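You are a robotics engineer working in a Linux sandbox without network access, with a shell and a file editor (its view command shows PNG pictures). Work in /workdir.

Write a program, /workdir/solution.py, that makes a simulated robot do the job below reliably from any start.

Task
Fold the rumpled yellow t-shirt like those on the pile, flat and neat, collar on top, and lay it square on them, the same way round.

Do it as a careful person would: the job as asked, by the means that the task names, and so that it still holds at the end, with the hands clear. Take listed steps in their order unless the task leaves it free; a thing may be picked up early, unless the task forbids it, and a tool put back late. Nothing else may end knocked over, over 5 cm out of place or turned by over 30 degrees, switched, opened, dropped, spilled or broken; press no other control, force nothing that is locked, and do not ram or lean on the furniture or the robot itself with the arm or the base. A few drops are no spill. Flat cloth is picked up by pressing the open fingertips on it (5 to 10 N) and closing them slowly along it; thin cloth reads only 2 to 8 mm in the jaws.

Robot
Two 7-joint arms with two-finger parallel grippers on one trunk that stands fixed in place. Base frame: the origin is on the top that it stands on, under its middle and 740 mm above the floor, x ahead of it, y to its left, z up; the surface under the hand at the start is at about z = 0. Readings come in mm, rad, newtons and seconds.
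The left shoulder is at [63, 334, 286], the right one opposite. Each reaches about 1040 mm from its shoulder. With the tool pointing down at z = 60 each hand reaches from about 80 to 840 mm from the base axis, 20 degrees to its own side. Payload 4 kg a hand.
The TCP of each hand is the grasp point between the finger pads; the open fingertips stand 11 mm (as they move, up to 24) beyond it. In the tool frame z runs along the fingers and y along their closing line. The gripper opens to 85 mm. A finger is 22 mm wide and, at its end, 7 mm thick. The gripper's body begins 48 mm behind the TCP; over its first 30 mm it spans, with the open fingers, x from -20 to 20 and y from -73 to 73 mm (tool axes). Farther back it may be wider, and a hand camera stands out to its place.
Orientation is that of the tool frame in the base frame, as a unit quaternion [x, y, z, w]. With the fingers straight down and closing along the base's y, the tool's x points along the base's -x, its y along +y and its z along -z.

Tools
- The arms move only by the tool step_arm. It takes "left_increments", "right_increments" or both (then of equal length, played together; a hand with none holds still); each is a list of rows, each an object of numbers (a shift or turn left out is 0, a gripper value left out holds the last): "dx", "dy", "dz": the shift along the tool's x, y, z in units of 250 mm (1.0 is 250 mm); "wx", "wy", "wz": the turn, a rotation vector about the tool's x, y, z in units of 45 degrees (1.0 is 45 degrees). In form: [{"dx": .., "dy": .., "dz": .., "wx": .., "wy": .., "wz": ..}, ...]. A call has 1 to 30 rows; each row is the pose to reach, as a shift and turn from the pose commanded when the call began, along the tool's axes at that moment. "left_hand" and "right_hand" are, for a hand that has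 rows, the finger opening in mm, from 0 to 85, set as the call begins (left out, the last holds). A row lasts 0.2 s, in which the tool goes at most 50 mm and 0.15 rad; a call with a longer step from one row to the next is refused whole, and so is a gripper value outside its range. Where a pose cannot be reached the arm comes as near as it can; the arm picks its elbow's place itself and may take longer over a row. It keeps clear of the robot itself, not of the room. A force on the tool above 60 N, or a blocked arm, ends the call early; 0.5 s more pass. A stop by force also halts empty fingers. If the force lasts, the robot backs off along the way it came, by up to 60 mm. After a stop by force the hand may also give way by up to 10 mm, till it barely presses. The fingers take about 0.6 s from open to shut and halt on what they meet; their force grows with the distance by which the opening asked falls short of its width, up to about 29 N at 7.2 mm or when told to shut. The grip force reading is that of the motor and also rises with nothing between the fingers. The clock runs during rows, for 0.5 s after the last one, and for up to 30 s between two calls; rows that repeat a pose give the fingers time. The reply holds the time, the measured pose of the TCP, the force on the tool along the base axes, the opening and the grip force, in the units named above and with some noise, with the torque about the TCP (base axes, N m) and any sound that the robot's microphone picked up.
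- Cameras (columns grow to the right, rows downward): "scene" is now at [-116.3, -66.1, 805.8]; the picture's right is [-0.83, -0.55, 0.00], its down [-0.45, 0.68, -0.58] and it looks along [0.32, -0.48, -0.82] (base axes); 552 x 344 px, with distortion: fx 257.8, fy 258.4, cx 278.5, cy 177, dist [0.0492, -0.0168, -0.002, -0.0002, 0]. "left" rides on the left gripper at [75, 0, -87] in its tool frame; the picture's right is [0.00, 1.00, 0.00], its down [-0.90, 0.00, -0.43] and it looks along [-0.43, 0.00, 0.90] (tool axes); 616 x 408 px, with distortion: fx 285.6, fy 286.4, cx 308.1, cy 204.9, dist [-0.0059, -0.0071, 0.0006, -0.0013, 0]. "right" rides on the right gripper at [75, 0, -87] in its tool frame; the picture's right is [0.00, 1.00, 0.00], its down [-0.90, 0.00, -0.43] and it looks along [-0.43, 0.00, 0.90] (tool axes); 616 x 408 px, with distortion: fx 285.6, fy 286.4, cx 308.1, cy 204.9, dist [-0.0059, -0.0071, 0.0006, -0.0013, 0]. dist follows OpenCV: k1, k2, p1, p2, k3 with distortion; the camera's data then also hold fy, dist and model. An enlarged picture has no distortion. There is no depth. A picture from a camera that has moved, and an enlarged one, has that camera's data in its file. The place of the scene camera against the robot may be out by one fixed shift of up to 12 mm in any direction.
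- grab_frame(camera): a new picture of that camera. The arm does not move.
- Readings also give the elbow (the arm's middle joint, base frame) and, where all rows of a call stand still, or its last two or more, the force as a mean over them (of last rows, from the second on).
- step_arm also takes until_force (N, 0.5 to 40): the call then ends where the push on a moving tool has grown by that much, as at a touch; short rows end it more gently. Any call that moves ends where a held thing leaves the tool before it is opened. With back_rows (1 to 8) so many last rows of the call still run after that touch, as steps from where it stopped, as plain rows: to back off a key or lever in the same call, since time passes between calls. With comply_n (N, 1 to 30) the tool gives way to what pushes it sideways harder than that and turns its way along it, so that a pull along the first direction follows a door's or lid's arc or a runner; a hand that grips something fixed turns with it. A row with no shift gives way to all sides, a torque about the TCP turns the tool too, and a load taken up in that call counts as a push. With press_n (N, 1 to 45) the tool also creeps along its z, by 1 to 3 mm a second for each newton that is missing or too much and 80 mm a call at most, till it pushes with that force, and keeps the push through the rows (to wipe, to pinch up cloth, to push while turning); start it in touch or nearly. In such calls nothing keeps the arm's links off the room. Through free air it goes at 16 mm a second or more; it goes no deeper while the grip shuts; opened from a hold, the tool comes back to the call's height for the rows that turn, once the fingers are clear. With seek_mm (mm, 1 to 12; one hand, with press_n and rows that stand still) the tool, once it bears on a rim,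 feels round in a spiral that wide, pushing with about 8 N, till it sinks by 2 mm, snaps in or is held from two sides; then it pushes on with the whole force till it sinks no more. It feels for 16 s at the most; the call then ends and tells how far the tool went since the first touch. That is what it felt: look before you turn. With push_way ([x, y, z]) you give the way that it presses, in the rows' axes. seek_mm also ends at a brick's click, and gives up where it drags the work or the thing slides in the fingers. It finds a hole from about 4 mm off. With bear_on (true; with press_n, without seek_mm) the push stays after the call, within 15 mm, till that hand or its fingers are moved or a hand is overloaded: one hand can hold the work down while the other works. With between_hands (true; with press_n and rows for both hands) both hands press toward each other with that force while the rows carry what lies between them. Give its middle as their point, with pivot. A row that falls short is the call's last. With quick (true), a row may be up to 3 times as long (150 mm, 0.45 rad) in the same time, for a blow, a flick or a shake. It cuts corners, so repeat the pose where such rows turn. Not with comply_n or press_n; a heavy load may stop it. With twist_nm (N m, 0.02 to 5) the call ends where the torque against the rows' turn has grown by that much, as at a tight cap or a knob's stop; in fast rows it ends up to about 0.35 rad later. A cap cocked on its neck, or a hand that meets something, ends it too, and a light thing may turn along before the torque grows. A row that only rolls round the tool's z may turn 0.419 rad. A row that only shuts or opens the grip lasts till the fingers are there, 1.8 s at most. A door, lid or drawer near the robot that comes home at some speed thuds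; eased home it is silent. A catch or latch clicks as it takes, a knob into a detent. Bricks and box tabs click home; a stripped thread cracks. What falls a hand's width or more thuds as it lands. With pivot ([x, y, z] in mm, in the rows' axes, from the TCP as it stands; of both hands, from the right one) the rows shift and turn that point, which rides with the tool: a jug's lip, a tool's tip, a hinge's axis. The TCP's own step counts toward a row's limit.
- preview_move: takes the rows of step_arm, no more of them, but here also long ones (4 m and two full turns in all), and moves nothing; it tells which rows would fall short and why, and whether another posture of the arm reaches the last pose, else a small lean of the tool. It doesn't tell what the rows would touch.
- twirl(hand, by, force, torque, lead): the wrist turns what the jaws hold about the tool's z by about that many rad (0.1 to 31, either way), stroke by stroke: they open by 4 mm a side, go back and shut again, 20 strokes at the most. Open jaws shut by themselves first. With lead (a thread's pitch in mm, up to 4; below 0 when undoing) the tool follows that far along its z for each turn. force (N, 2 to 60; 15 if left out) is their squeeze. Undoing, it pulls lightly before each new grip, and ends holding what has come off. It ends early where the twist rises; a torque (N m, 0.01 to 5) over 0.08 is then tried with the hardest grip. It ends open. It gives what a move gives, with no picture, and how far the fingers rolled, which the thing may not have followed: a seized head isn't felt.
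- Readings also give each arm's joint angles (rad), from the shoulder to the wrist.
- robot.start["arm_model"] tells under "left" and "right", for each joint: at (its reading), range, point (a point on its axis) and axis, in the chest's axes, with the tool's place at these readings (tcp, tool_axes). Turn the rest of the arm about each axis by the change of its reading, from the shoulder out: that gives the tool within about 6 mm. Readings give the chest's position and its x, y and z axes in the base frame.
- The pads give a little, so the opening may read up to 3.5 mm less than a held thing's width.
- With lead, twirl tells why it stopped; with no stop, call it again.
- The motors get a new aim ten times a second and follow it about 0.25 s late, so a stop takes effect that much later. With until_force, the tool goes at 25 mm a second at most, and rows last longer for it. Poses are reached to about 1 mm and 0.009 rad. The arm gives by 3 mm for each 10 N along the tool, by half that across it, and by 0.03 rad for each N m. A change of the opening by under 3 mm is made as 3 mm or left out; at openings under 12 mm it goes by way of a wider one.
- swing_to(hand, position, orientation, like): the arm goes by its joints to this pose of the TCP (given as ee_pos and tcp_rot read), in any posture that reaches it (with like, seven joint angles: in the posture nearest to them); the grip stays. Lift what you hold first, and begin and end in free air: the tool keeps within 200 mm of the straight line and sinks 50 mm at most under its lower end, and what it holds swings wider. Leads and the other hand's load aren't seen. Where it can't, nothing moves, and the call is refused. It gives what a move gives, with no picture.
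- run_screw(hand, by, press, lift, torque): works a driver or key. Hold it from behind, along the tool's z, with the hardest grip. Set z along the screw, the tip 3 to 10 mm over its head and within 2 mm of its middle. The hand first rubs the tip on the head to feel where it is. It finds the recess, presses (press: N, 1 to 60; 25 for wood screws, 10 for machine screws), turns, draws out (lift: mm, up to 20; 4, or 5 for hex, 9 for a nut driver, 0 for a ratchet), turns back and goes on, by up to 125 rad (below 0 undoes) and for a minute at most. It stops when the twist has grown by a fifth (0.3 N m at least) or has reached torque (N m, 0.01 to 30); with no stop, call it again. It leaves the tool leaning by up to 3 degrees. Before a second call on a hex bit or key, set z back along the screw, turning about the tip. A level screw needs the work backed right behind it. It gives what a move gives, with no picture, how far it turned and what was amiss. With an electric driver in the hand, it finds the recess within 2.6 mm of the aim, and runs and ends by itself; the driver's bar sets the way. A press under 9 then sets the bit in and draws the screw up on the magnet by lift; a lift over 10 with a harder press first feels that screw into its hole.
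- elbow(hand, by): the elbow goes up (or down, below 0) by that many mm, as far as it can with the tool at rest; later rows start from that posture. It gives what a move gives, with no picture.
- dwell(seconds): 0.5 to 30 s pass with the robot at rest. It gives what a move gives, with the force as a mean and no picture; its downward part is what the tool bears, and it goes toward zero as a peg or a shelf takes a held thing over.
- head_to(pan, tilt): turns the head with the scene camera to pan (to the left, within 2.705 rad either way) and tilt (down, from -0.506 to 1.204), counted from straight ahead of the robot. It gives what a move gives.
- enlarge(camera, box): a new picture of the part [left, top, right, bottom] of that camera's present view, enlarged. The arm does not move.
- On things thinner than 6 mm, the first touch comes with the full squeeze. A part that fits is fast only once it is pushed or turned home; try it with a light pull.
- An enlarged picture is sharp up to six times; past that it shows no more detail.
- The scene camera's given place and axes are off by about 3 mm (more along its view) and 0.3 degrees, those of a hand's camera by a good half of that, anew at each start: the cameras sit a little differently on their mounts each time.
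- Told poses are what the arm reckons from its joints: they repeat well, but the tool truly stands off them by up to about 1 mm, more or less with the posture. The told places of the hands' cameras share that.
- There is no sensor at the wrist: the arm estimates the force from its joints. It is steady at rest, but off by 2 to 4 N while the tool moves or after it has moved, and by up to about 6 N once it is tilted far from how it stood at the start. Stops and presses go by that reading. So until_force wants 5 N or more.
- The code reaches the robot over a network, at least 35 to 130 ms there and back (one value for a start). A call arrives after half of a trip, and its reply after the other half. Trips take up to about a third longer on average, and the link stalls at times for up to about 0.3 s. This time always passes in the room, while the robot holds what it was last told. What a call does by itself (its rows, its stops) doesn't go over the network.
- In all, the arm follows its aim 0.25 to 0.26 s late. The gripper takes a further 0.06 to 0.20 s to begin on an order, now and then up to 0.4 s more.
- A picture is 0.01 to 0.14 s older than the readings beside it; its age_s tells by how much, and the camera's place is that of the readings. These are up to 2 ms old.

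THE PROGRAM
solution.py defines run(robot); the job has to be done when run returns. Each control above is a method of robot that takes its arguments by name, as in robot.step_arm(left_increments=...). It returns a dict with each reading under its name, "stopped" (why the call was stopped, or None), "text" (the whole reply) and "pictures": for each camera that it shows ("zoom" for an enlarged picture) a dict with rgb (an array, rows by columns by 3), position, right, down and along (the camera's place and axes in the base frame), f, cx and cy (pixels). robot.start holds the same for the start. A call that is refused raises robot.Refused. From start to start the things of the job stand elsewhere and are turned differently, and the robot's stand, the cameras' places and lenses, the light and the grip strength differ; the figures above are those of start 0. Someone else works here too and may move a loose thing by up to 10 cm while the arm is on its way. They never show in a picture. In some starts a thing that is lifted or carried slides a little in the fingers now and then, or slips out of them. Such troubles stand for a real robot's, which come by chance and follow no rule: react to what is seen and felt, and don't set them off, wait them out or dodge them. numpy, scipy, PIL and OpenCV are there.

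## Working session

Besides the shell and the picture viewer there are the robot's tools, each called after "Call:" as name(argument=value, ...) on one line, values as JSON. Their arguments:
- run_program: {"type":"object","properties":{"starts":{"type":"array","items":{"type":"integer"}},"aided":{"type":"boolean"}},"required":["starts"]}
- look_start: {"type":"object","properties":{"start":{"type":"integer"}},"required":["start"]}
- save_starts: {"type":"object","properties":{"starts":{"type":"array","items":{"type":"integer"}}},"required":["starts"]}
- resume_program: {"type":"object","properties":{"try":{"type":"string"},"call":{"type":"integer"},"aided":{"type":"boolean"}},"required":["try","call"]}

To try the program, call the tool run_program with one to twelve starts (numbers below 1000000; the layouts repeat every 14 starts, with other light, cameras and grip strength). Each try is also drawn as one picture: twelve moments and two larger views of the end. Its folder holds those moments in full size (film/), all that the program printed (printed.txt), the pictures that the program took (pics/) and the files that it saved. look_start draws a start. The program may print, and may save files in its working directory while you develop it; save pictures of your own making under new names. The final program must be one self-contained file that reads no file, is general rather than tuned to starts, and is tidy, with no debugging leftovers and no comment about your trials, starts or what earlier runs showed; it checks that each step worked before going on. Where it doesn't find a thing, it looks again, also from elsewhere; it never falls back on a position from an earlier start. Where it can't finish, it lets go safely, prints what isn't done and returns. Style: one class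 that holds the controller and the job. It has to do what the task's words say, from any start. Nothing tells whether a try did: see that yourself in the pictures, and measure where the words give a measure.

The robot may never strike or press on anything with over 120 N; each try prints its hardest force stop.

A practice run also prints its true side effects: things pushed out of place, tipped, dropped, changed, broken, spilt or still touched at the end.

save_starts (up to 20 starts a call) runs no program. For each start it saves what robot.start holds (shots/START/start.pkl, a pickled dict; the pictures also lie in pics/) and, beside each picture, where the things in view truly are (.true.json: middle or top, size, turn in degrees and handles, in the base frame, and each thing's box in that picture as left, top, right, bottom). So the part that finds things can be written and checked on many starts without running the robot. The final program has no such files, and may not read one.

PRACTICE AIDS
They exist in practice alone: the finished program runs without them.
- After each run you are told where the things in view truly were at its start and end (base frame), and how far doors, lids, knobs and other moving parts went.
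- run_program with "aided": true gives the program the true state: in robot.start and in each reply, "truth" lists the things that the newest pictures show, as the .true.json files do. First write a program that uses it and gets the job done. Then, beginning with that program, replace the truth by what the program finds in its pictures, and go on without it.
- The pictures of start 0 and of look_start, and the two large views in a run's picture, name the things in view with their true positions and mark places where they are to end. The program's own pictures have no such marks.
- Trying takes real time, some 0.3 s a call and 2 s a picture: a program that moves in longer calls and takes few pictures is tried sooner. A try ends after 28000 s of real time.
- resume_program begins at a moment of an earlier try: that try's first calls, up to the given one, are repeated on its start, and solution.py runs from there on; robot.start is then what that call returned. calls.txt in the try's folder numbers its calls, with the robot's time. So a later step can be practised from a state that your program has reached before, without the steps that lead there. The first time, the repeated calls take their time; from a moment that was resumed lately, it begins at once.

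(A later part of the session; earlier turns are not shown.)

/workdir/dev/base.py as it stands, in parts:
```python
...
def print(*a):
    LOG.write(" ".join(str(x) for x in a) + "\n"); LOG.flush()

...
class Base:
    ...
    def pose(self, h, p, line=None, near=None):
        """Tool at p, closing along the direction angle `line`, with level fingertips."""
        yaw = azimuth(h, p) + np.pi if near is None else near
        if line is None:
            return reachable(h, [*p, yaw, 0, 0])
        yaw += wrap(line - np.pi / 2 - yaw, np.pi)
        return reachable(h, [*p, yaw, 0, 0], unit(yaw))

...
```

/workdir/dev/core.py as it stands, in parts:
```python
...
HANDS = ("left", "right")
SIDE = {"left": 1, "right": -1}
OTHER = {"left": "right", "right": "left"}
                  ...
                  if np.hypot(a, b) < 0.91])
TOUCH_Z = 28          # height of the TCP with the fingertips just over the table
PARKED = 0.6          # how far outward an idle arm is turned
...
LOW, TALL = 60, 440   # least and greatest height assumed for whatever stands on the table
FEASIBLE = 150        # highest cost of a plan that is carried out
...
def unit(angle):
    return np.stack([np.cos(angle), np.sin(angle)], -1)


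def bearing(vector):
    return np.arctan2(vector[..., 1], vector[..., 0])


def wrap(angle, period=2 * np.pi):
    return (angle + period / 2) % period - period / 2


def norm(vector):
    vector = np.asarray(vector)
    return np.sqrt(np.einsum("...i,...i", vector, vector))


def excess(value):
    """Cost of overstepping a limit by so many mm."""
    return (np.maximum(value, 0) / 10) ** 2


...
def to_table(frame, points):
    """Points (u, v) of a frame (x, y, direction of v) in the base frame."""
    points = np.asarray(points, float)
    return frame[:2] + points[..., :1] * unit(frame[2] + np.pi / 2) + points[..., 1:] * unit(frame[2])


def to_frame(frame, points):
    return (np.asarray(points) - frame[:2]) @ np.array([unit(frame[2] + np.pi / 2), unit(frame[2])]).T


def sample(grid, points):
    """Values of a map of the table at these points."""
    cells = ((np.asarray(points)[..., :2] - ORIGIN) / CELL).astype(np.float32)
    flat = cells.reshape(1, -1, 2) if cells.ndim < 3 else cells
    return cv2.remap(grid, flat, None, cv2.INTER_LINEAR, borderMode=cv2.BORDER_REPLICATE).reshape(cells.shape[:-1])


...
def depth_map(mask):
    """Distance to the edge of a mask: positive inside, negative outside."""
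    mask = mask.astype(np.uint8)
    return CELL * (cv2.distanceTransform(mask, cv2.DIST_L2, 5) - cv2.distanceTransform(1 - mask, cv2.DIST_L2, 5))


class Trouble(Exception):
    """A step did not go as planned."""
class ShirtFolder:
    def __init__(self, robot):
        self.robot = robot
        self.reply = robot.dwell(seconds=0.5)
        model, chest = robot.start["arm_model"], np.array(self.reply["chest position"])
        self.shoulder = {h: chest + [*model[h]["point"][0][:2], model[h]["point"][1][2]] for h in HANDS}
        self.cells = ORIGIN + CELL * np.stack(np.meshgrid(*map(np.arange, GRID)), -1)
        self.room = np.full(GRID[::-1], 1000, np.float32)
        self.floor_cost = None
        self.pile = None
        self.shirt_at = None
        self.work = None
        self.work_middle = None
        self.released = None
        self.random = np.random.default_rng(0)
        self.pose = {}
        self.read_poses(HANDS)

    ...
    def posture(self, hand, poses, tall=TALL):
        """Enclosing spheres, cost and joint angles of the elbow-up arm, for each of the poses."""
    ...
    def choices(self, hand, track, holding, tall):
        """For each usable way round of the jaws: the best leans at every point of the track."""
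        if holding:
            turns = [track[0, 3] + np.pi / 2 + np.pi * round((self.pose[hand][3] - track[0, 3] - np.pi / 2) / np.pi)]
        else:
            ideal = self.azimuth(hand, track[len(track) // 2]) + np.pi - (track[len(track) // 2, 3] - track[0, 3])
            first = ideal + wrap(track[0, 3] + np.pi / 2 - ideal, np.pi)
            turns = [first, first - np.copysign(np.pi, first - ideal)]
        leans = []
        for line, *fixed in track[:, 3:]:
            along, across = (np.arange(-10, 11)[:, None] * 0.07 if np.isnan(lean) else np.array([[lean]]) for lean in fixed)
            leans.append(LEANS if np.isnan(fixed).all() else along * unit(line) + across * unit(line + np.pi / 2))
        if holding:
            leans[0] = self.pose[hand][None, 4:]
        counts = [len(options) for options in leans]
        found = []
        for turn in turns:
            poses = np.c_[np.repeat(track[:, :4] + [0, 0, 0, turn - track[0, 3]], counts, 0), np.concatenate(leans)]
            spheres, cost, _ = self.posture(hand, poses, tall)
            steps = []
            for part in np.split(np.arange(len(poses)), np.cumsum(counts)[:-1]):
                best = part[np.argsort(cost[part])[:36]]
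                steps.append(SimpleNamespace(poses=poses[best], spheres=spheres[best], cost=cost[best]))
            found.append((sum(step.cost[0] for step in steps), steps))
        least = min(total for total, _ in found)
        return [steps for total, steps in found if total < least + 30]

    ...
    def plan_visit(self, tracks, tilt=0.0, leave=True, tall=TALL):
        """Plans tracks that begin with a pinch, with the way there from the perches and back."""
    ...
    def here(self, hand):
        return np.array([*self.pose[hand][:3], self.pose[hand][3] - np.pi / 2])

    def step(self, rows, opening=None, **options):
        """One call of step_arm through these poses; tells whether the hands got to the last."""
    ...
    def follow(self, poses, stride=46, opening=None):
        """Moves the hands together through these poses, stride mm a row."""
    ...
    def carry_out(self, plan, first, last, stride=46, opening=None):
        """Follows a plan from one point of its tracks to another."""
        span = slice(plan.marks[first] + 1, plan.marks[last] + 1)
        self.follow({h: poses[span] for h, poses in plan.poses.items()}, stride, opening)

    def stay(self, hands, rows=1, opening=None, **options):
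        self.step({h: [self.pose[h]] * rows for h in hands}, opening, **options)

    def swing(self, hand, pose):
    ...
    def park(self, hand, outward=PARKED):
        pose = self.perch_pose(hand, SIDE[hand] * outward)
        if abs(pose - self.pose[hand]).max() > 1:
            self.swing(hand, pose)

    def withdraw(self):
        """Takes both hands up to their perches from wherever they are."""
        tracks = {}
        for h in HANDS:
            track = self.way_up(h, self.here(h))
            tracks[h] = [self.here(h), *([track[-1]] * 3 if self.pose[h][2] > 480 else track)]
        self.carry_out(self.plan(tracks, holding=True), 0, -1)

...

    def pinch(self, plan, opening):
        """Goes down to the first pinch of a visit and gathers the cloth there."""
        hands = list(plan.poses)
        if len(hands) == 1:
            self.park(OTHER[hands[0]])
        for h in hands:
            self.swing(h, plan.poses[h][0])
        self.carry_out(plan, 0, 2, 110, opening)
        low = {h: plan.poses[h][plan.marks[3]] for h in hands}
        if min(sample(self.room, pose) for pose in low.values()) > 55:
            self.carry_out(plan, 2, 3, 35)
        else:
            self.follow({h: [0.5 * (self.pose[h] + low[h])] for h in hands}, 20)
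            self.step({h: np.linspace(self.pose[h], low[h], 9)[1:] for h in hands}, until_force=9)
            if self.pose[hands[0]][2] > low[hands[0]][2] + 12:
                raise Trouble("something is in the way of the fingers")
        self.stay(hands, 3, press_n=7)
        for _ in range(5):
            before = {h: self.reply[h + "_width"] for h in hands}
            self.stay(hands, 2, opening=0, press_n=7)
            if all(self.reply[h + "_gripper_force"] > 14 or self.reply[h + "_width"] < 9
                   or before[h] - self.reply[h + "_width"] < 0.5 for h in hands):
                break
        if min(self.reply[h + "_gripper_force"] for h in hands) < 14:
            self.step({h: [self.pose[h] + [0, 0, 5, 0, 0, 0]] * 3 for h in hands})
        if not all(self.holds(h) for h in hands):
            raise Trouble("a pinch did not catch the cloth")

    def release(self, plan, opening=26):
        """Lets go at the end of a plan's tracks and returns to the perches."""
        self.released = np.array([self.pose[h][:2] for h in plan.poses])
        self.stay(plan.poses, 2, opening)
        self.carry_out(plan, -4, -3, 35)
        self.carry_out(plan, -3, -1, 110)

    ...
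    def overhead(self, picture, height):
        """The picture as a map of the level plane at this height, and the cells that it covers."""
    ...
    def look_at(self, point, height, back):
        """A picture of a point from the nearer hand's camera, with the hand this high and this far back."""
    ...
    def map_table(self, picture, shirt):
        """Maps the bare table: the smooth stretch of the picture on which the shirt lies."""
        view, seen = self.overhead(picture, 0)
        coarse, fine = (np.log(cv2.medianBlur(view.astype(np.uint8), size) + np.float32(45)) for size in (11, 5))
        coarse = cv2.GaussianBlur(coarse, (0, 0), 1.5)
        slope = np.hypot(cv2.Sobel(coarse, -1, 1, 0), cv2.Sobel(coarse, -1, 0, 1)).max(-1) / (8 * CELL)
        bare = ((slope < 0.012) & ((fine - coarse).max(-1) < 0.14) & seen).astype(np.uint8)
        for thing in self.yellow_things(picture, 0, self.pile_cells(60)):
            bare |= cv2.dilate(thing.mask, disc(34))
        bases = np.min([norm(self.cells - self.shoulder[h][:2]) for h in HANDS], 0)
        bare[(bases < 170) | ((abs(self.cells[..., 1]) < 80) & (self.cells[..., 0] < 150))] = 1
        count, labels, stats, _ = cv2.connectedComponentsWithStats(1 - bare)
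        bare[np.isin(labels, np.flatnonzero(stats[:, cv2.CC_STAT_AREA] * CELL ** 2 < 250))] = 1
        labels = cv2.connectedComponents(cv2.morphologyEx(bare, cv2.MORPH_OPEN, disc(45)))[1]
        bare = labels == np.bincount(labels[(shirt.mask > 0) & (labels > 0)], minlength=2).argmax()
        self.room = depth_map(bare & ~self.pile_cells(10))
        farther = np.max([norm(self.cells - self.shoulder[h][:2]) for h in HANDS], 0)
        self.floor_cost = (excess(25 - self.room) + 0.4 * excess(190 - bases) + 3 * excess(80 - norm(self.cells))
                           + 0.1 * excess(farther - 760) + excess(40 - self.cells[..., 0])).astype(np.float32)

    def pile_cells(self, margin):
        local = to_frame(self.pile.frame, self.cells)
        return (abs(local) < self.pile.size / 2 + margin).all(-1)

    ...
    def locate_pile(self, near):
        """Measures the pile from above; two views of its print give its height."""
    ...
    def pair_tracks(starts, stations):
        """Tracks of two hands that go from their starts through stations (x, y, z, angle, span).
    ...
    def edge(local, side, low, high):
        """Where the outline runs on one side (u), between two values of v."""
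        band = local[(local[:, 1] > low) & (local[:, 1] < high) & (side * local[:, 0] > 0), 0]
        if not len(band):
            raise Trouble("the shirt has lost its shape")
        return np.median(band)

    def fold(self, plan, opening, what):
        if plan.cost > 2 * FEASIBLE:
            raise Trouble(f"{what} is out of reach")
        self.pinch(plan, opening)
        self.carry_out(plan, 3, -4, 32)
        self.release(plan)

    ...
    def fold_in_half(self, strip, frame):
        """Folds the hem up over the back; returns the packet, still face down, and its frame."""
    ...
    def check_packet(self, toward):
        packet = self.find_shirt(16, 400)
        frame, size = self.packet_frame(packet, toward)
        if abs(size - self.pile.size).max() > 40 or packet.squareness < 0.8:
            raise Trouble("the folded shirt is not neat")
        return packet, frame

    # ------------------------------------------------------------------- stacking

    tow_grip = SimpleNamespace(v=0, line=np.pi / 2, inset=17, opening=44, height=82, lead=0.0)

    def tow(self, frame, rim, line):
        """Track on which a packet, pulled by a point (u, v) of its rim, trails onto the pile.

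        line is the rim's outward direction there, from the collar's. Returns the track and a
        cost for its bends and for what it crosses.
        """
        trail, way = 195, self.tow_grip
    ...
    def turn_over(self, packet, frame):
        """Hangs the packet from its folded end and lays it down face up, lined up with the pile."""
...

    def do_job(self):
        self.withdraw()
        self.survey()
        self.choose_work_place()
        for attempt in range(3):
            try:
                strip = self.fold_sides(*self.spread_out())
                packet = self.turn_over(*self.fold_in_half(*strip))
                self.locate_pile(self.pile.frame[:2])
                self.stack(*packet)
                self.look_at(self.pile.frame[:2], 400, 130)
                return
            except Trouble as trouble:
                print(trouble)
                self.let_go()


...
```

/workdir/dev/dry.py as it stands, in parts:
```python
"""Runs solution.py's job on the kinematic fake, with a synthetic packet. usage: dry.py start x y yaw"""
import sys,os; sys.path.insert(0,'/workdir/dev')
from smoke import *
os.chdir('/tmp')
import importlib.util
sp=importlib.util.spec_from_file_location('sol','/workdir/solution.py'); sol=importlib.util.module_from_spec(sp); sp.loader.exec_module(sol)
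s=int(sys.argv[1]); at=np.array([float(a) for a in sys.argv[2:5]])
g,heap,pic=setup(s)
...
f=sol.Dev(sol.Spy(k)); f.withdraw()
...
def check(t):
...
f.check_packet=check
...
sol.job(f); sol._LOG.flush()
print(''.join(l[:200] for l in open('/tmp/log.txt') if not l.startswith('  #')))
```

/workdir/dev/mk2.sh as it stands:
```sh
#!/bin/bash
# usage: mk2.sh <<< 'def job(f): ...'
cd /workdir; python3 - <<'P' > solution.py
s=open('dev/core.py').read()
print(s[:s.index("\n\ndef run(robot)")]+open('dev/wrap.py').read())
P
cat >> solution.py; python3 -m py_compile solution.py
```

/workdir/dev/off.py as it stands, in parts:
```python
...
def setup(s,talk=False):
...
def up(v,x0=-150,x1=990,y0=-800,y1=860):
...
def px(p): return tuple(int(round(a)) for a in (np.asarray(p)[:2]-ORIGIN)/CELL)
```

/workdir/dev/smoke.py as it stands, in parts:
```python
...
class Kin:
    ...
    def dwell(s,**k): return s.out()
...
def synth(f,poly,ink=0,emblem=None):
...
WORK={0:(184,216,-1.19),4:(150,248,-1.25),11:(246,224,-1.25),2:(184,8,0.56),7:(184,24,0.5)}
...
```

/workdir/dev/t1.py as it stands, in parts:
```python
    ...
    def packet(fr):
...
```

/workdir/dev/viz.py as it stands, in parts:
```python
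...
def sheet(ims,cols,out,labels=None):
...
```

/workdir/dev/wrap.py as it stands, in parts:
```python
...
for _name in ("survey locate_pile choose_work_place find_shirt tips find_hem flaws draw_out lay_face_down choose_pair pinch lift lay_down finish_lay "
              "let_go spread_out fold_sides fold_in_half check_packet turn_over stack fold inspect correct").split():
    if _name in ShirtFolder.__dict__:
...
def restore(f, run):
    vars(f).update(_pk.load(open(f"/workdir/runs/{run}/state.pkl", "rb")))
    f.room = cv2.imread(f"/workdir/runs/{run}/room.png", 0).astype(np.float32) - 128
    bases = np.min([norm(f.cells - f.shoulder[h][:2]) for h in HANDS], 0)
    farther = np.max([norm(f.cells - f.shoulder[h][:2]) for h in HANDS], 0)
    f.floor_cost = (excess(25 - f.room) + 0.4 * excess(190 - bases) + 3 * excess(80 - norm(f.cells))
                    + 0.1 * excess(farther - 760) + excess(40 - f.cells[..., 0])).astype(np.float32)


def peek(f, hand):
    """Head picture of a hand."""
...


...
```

View /workdir/v/s.png

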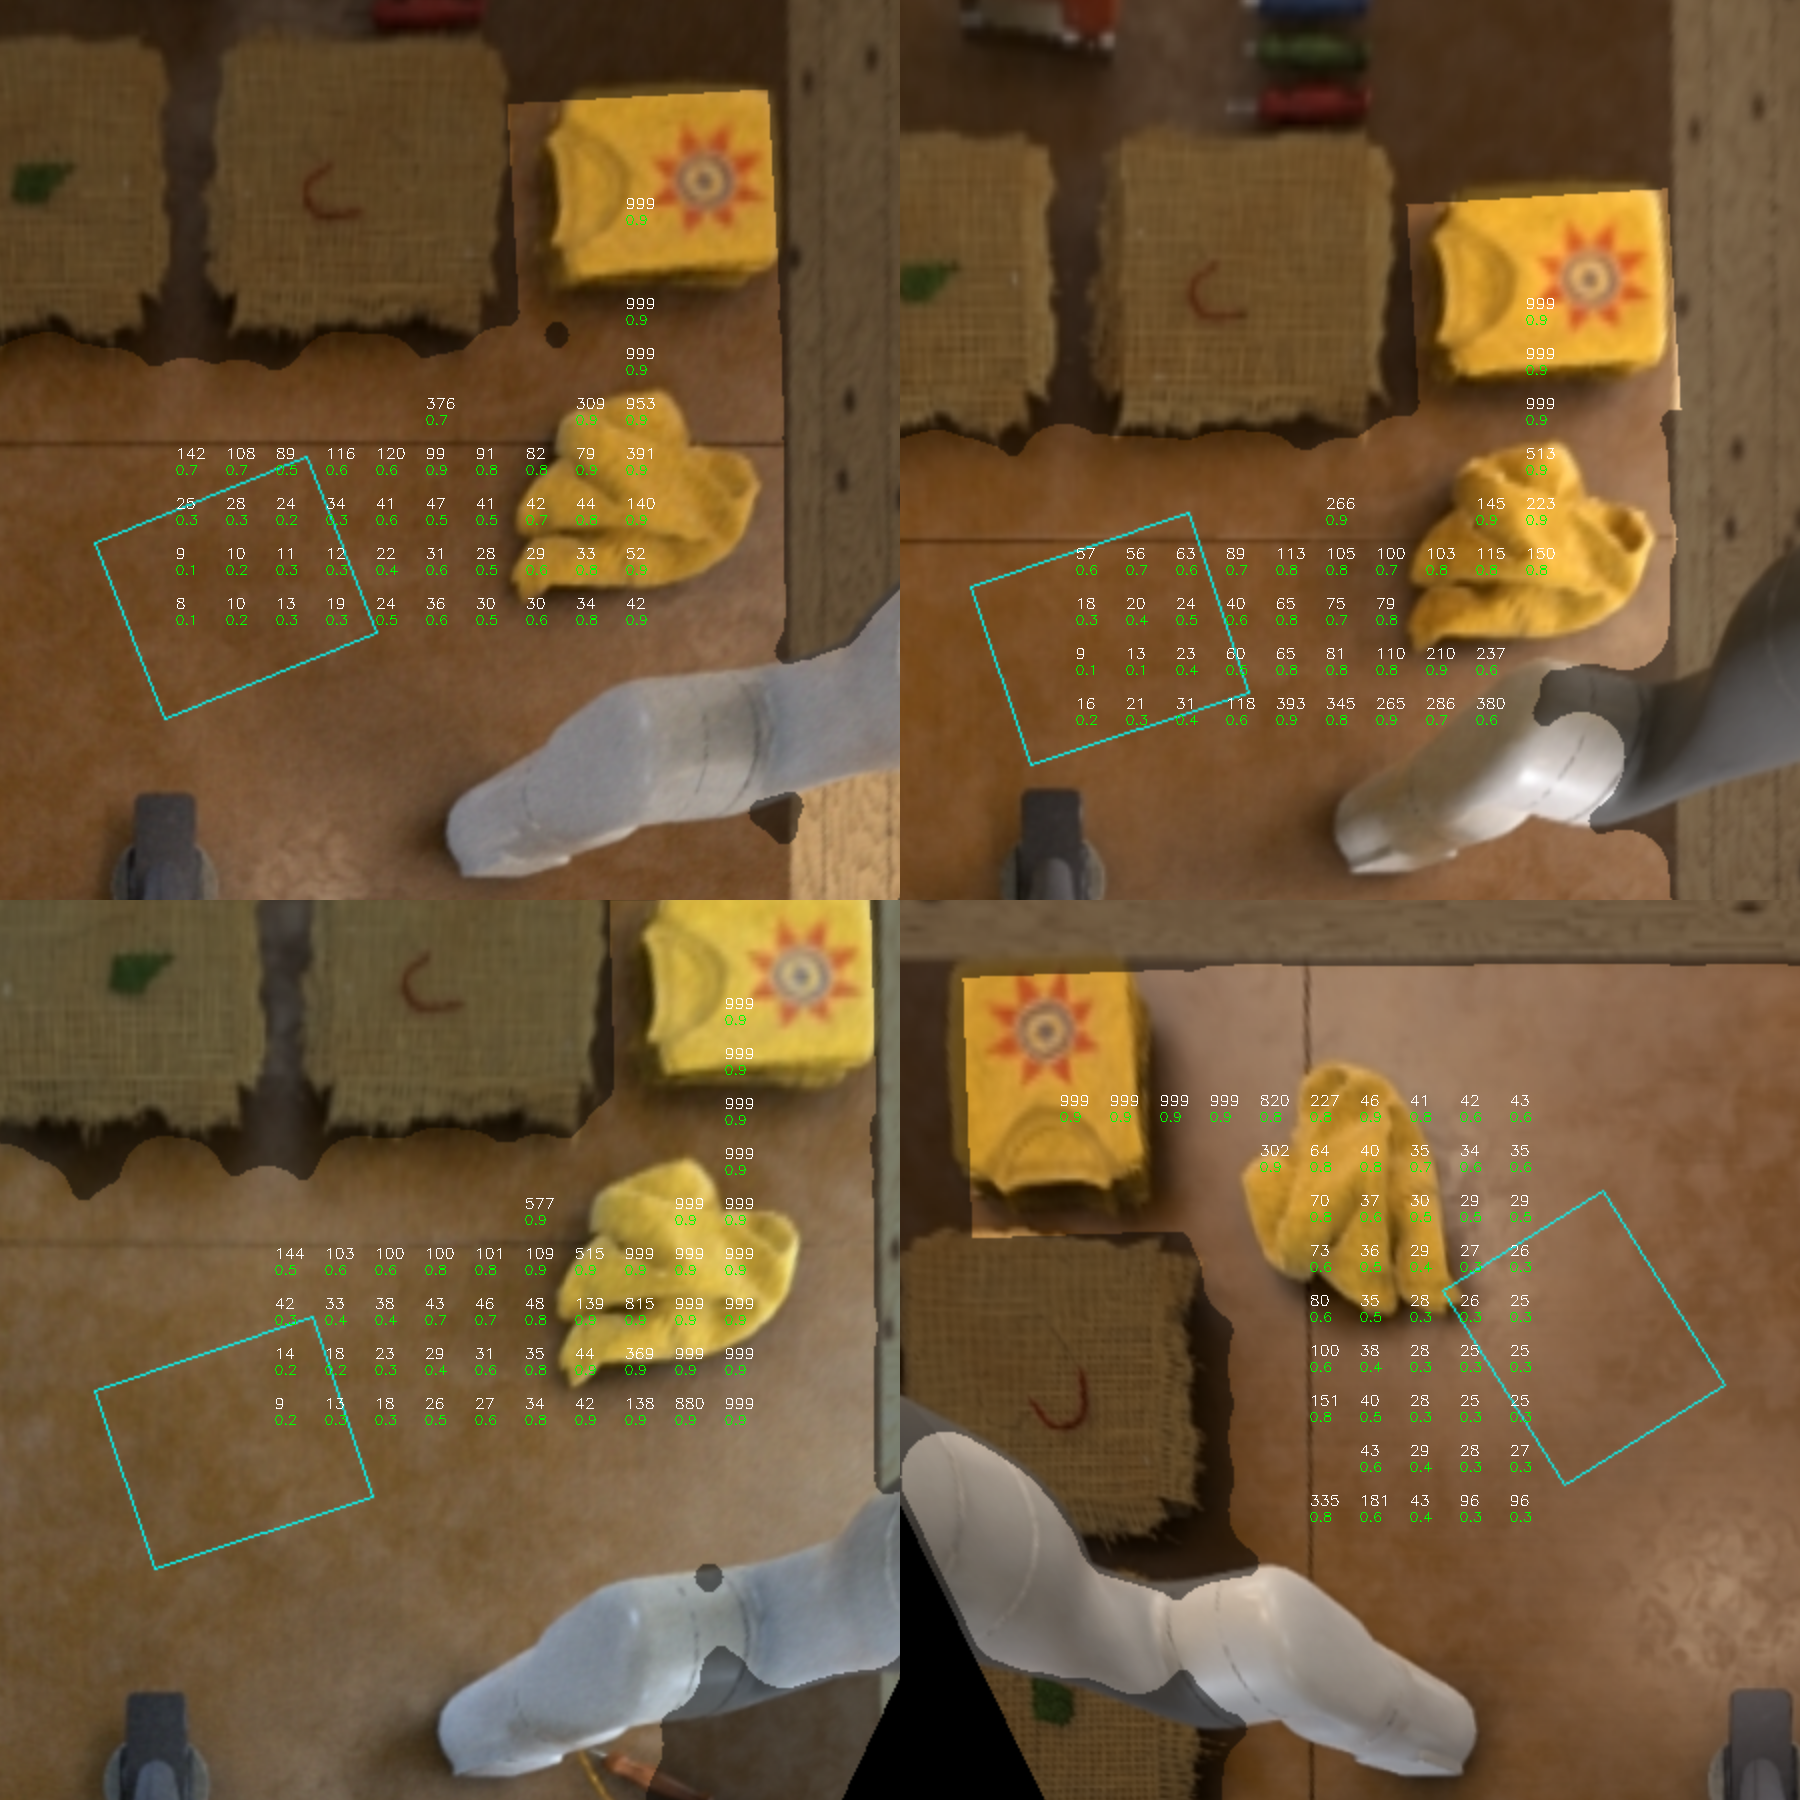

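```bash
cd /workdir; cp dev/core.py dev/core_v3.py; python3 - <<'P'
s=open('dev/core.py').read()
a=s.index("    tow_grip = SimpleNamespace"); b=s.index("    def do_job(self):")
new='''    def plan_push(self, frame, goal, laden):
        """Plans to slide the pile from one frame to another, with the open fingers against one side.

        Beside a laden pile the hand stays upright, so that it keeps off the shirt on top.
        """
        shift = to_frame(frame, goal[:2])
        axis = np.argmax(abs(shift))
        side = -np.sign(shift[axis]) * np.eye(2)[axis]
        track = [(*to_table(at, side * (self.pile.size / 2 + gap)), PUSH_Z, goal[2] + axis * np.pi / 2, 0, 0 if laden else np.nan)
                 for at, gap in ((frame, 40), (goal, 11), (goal, 36))]
        return min((self.plan_visit({h: track}, tall=-100) for h in HANDS), key=lambda plan: plan.cost)

    def push(self, goal, laden):
        plan = self.plan_push(self.pile.frame, goal, laden)
        if plan.cost > 2 * FEASIBLE:
            raise Trouble("the side of the pile is out of reach")
        self.approach(plan, 85, True)
        self.carry_out(plan, 3, 4, 22)
        self.carry_out(plan, 4, 6, 35)
        self.carry_out(plan, 6, -1, 110)
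        self.pile.frame = goal

    def fold_end_grips(self, packet, frame):
        local, grips = to_frame(frame, packet.outline), {}
        for h, side in SIDE.items():
            u = self.edge(local, side, local[:, 1].min() + 20, local[:, 1].min() + 70) - side * 16
            grips[h] = (*to_table(frame, (u, local[abs(local[:, 0] - u) < 10, 1].min() + 17)), TOUCH_Z, frame[2] + np.pi)
        return grips

    def plan_turn_over(self, grips, pile):
        """Plans to hang the packet from its folded end and to lay it face up on a pile in this frame."""
        gap, grasp = np.subtract(*grips.values())[:2], np.add(*grips.values())[:2] / 2
        angle, span = np.pi / 2 + wrap(bearing(gap) - np.pi / 2), norm(gap)
        stations = [(*(grasp + out * unit(angle - np.pi / 2)), z, angle, span) for out, z in ((15, 80), (125, 290))]
        stations += [(*to_table(pile, (0, out + 42 - self.pile.size[1] / 2)), self.pile.top + z,
                      np.pi / 2 + wrap(pile[2] - np.pi), span)
                     for out, z in self.descent]
        return self.plan_visit(self.pair_tracks(grips, stations), 0.12, tall=2 * LOW)

    descent = ((265, 300), (235, 250), (195, 220), (15, 60), (0, 46))

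    def choose_route(self, packet, grips):
        """Frames through which the pile is slid, in one or two legs, to where both hands reach it."""
        home, size = self.pile.frame, self.pile.size
        rim = np.array(list(itertools.product(np.linspace(-0.5, 0.5, 5), repeat=2))) * size
        free = np.minimum(self.lanes, -packet.depth - 15)

        def leg(start, way, lengths):
            cost = 0
            for length in lengths:
                frame = start + [*length * unit(way), 0]
                room = sample(free, to_table(frame, rim)).min()
                if room < -15:
                    return
                cost = max(cost, 2 * excess(15 - room))
                yield frame, cost + length / 60

        routes = []
        for way in home[2] + np.arange(4) * np.pi / 2:
            for corner, cost in leg(home, way, range(40, 500, 20)):
                routes.append((cost, [home, corner]))
                for side in (1, -1):
                    routes += [(cost + more + 8, [home, corner, berth])
                               for berth, more in leg(corner, way + side * np.pi / 2, range(60, 360, 30))]
        guesses = [cost + max(norm(to_table(route[-1], (0, -size[1] / 2)) - self.shoulder[h][:2]) for h in HANDS) / 8
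                   for cost, route in routes]
        least, best = np.inf, None
        for i in np.argsort(guesses)[:200]:
            cost, route = routes[i]
            for start, goal in zip(route, route[1:]):
                cost += (self.plan_push(start, goal, False).cost + self.plan_push(goal, start, True).cost) / 3
            if cost < least:
                cost += self.plan_turn_over(grips, route[-1]).cost
            if cost < least:
                least, best = cost, route
        if least > 3 * FEASIBLE:
            raise Trouble("the pile cannot be brought within reach of both hands")
        return best

    def stack(self, packet, frame):
        """Fetches the pile, turns the packet over onto it, and slides the pile back to its place."""
        grips = self.fold_end_grips(packet, frame)
        route = self.choose_route(packet, grips)
        for goal in route[1:]:
            self.push(goal, False)
        self.locate_pile(self.pile.frame[:2])
        self.fold(self.plan_turn_over(grips, self.pile.frame), 44, "the pile")
        self.shirt_at = self.pile.frame[:2]
        self.look_at(self.pile.frame[:2], 400, 130)
        for goal in route[-2::-1]:
            self.push(goal, True)
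        self.look_at(self.pile.frame[:2], 400, 130)

'''
s=s[:a]+new+s[b:]
s=s.replace('''TOUCH_Z = 28 ''','''FINGERTIP = 20        # how far the pinched cloth is beyond the TCP
PUSH_Z = 18           # height of the TCP with the open fingers against the lowest shirt of the pile
TOUCH_Z = 28 ''')
s=s.replace('''            spheres, cost, _ = self.posture(hand, poses, tall)
''','''            poses[:, :2] -= FINGERTIP * poses[:, 4:]
            spheres, cost, _ = self.posture(hand, poses, tall)
''')
s=s.replace('''        return np.array([*self.pose[hand][:3], self.pose[hand][3] - np.pi / 2])
''','''        pose = self.pose[hand]
        return np.array([*(pose[:2] + FINGERTIP * pose[4:]), pose[2], pose[3] - np.pi / 2])
''')
old=s[s.index("    def pinch(self, plan, opening):"):s.index("        self.stay(hands, 3, press_n=7)")]
s=s.replace(old,'''    def approach(self, plan, opening, wary):
        """Goes down to the first point of a visit; if wary, feeling for anything in the way."""
        hands = list(plan.poses)
        if len(hands) == 1:
            self.park(OTHER[hands[0]])
        for h in hands:
            self.swing(h, plan.poses[h][0])
        self.carry_out(plan, 0, 2, 110, opening)
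        low = {h: plan.poses[h][plan.marks[3]] for h in hands}
        if wary:
            self.follow({h: [0.7 * self.pose[h] + 0.3 * low[h]] for h in hands}, 20)
            self.step({h: np.linspace(self.pose[h], low[h], 9)[1:] for h in hands}, until_force=9)
            if self.pose[hands[0]][2] > low[hands[0]][2] + 12:
                raise Trouble("something is in the way of the fingers")
        else:
            self.carry_out(plan, 2, 3, 35)

    def pinch(self, plan, opening):
        """Gathers the cloth at the first point of a visit."""
        hands = list(plan.poses)
        self.approach(plan, opening, min(sample(self.room, poses[plan.marks[3]]) for poses in plan.poses.values()) < 55)
''')
s=s.replace('''        self.room = depth_map(bare & ~self.pile_cells(10))
''','''        self.room, self.lanes = depth_map(bare & ~self.pile_cells(10)), depth_map(bare | self.pile_cells(35))
''')
s=s.replace("        self.floor_cost = None\n","        self.lanes = None\n        self.floor_cost = None\n")
s=s.replace('''                packet = self.turn_over(*self.fold_in_half(*strip))
''','''                packet = self.fold_in_half(*strip)
''').replace('''                self.stack(*packet)
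                self.look_at(self.pile.frame[:2], 400, 130)
''','''                self.stack(*packet)
''')
open('dev/core.py','w').write(s)
w=open('dev/wrap.py').read()
w=w.replace('turn_over stack fold','push choose_route stack fold').replace('''    bases = np.min([norm(f.cells''','''    f.lanes = depth_map((f.room > 0) | f.pile_cells(35))
    bases = np.min([norm(f.cells''')
open('dev/wrap.py','w').write(w)
P
cat > dev/t11.py <<'E'
import sys; sys.path.insert(0,'dev')
from smoke import *
ims=[]
for s in map(int,sys.argv[1:]):
    f,heap,pic=setup(s); f.robot=Kin(f.robot.start); f.reply=f.robot.dwell(); f.work=np.array(WORK[s],float); f.withdraw()
    w,l=f.pile.size
    fr=np.array([*to_table(f.work,(0,315)),f.work[2]]); rect=np.array([(-1,-1),(1,-1),(1,1),(-1,1)])*[w/2,l/2]
    p=synth(f,to_table(fr,rect)); g=f.fold_end_grips(p,fr); t=time.time()
    route=f.choose_route(p,g); print(s,np.round(route).tolist(),round(time.time()-t))
    im=f.overhead(pic,0)[0].astype(np.uint8).copy(); im[f.lanes<0]//=2
    for r in route+[fr]: cv2.polylines(im,[np.array([px(p) for p in to_table(r,rect)])],True,(0,255,255),1)
    for a,b in zip(route,route[1:]):
        for plan in (f.plan_push(a,b,False),f.plan_push(b,a,True)):
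            (h,P),=plan.poses.items(); print('   push',h,round(plan.cost),P[plan.marks[3]],P[plan.marks[4]])
    plan=f.plan_turn_over(g,route[-1]); print('   lay',round(plan.cost),[P[plan.marks[-4]] for P in plan.poses.values()])
    ims.append(cv2.resize(up(im),None,fx=0.8,fy=0.8))
sheet(ims,3,f'v/s{sys.argv[1]}.png')
E
export OMP_NUM_THREADS=1; time (python3 dev/t11.py 0 4 11 & python3 dev/t11.py 2 7; wait)
```

```text
2 [[685.0, 681.0, -3.0], [698.0, 321.0, -3.0]] 12
   push left 8 [680.42 807.02  18.     4.75  -0.02   0.42] [694.25 426.67  18.     4.75   0.    -0.  ]
   push left 4 [702.97 186.83  18.     4.75   0.     0.  ] [688.83 575.57  18.     4.75   0.    -0.  ]
   lay 33 [array([764.69, 402.16,  88.  ,   1.61,   0.15,   0.  ]), array([764.38, 233.58,  88.  ,   1.61,   0.45,   0.6 ])]
7 [[635.0, 681.0, -3.0], [643.0, 441.0, -3.0]] 10
   push left 5 [630.8  811.23  18.     4.74  -0.01   0.21] [639.34 546.57  18.     4.74   0.    -0.  ]
   push left 4 [647.07 306.69  18.     4.74   0.     0.  ] [638.4  575.55  18.     4.74   0.    -0.  ]
   lay 40 [array([712.66, 522.23,  88.  ,   1.6 ,   0.  ,   0.  ]), array([705.74, 352.69,  88.  ,   1.6 ,   0.6 ,   0.6 ])]
0 [[682.0, -485.0, 2.0], [422.0, -499.0, 2.0], [414.0, -350.0, 2.0]] 17
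   push right 4 [ 812.1  -477.77   18.      3.2     0.21    0.01] [ 527.74 -493.57   18.      3.2    -0.      0.  ]
   push right 4 [ 288.11 -506.88   18.      3.2     0.     -0.  ] [ 576.66 -490.85   18.      3.2    -0.      0.  ]
   push right 3 [ 430.97 -653.68   18.      1.63    0.      0.  ] [ 421.04 -474.96   18.      1.63    0.     -0.  ]
   push right 2 [ 405.51 -195.39   18.      1.63    0.      0.  ] [ 415.44 -374.12   18.      1.63    0.     -0.  ]
   lay 28 [array([ 490.69, -408.68,   88.  ,    3.2 ,    0.3 ,   -0.45]), array([ 333.52, -432.41,   88.  ,    3.2 ,    0.3 ,    0.3 ])]
4 [[582.0, -485.0, 2.0], [362.0, -499.0, 2.0], [353.0, -349.0, 2.0]] 7
   push right 3 [ 716.25 -476.74   18.      3.2     0.     -0.  ] [ 467.72 -492.03   18.      3.2    -0.      0.  ]
   push right 23 [ 228.17 -506.77   18.      3.2     0.     -0.  ] [ 476.7  -491.48   18.      3.2    -0.      0.  ]
   push right 4 [ 371.91 -652.72   18.      1.63    0.      0.  ] [ 360.91 -474.06   18.      1.63    0.     -0.  ]
   push right 6 [ 343.71 -194.59   18.      1.63    0.      0.  ] [ 354.71 -373.25   18.      1.63    0.     -0.  ]
   lay 29 [array([ 432.44, -407.37,   88.  ,    3.2 ,    0.15,   -0.45]), array([ 276.87, -431.95,   88.  ,    3.2 ,    0.15,    0.3 ])]
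11 [[782.0, -584.0, 2.0], [502.0, -592.0, 2.0], [494.0, -322.0, 2.0]] 30
   push right 11 [ 903.85 -580.42   18.      3.17    0.63    0.02] [ 603.38 -589.25   18.      3.17    0.21    0.01]
   push right 4 [ 367.68 -596.19   18.      3.17    0.     -0.  ] [ 676.55 -587.1    18.      3.17   -0.      0.  ]
   push right 3 [ 506.66 -746.66   18.      1.6     0.      0.  ] [ 497.87 -447.79   18.      1.6     0.     -0.  ]
   push right 2 [ 489.64 -167.92   18.      1.6     0.      0.  ] [ 498.43 -466.79   18.      1.6     0.     -0.  ]
   lay 31 [array([ 571.21, -380.53,   88.  ,    3.17,    0.15,   -0.6 ]), array([ 412.42, -400.11,   88.  ,    3.17,    0.3 ,    0.15])]
real	0m58.109s
user	1m21.665s
sys	0m0.631s
```

```bash
cd /workdir; cat > dev/job31.py <<'E'
def job(f):
    restore(f, "025_start7")
    f.shirt_at = np.array([490., 145])
    f.pile.size = np.array([185., 223])
    packet, frame = f.check_packet(0.49)
    grips = f.fold_end_grips(packet, frame)
    route = f.choose_route(packet, grips)
    for goal in route[1:]:
        f.push(goal, False)
    f.locate_pile(f.pile.frame[:2])
    plan = f.plan_turn_over(grips, f.pile.frame)
    f.pinch(plan, 44)
    last = 3
    for k in (-7, -6, -4):
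        f.carry_out(plan, last, k, 32 if last == 3 else 22); peek(f, "left"); last = k
    f.release(plan)
    f.look_at(f.pile.frame[:2], 400, 130)
    for goal in route[-2::-1]:
        f.push(goal, True)
    f.look_at(f.pile.frame[:2], 400, 130)
    f.look_at(f.pile.frame[:2], 400, 400)
E
dev/mk2.sh < dev/job31.py; sed -i "s/if not l.startswith('  #')/if not l.startswith(('  #','    NOTE'))/" dev/dry.py; export OMP_NUM_THREADS=1; python3 dev/dry.py 7 490 145 0.49
```

```text
[0s 1r] > choose_route ({area=43992 box=((490.00, 145.00), (231.26, 190.65), 28.18) middle=[490. 145.] squareness=1.00 ink=3000}, dict)
   < choose_route ([635.21 685.34  -3.1 ], [646.63 405.57  -3.1 ])
[0s 16r] > push ([646.63 405.57  -3.1 ], False)
[0s 16r] > pinch ({cost=40.35}, 44)
   poses {'left': array([363.89, 166.47,  28.  ,   2.06,   0.11,   0.06]), 'right': array([440.04,  26.18,  28.  ,   2.06,   0.04,   0.18])}
[0s 16r] > push ([635.21 685.34  -3.1 ], True)
```

Call:
resume_program(try="025_start7", call=229, aided=true)

```text
start 7: the program ran to its end; ended at 724 s after 63 calls; force stops 0; side effects: none; picture: runs/031_start7/film.png
truly, at the start (base frame, mm): yellow t-shirt middle [597.0, 374.0, 26.0], its own corners (two of the hem, then the upper outer ends) [[593.0, 355.0, 1.0], [646.0, 396.0, 1.0], [679.0, 422.0, 5.0], [532.0, 299.0, 1.0]], the middle of its top edge [711.0, 388.0, 1.0], 24% lying open; heart practice frame middle [337.0, 681.0, 25.0], turned 180.0 degrees; maple punch needle middle [531.0, -86.0, 11.0], turned 155.0 degrees; yarn ball middle [455.0, -252.0, 34.0], turned -150.0 degrees; folded yellow t-shirt middle [635.0, 681.0, 31.0], turned 91.0 degrees; folded yellow t-shirt middle [624.0, 689.0, 10.0], turned 89.0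 degrees
truly, at the end (base frame, mm): yellow t-shirt middle [650.0, 689.0, 57.0], its own corners (two of the hem, then the upper outer ends) [[576.0, 636.0, 58.0], [560.0, 742.0, 54.0], [591.0, 755.0, 61.0], [642.0, 596.0, 57.0]], the middle of its top edge [536.0, 684.0, 43.0], 26% lying open
```

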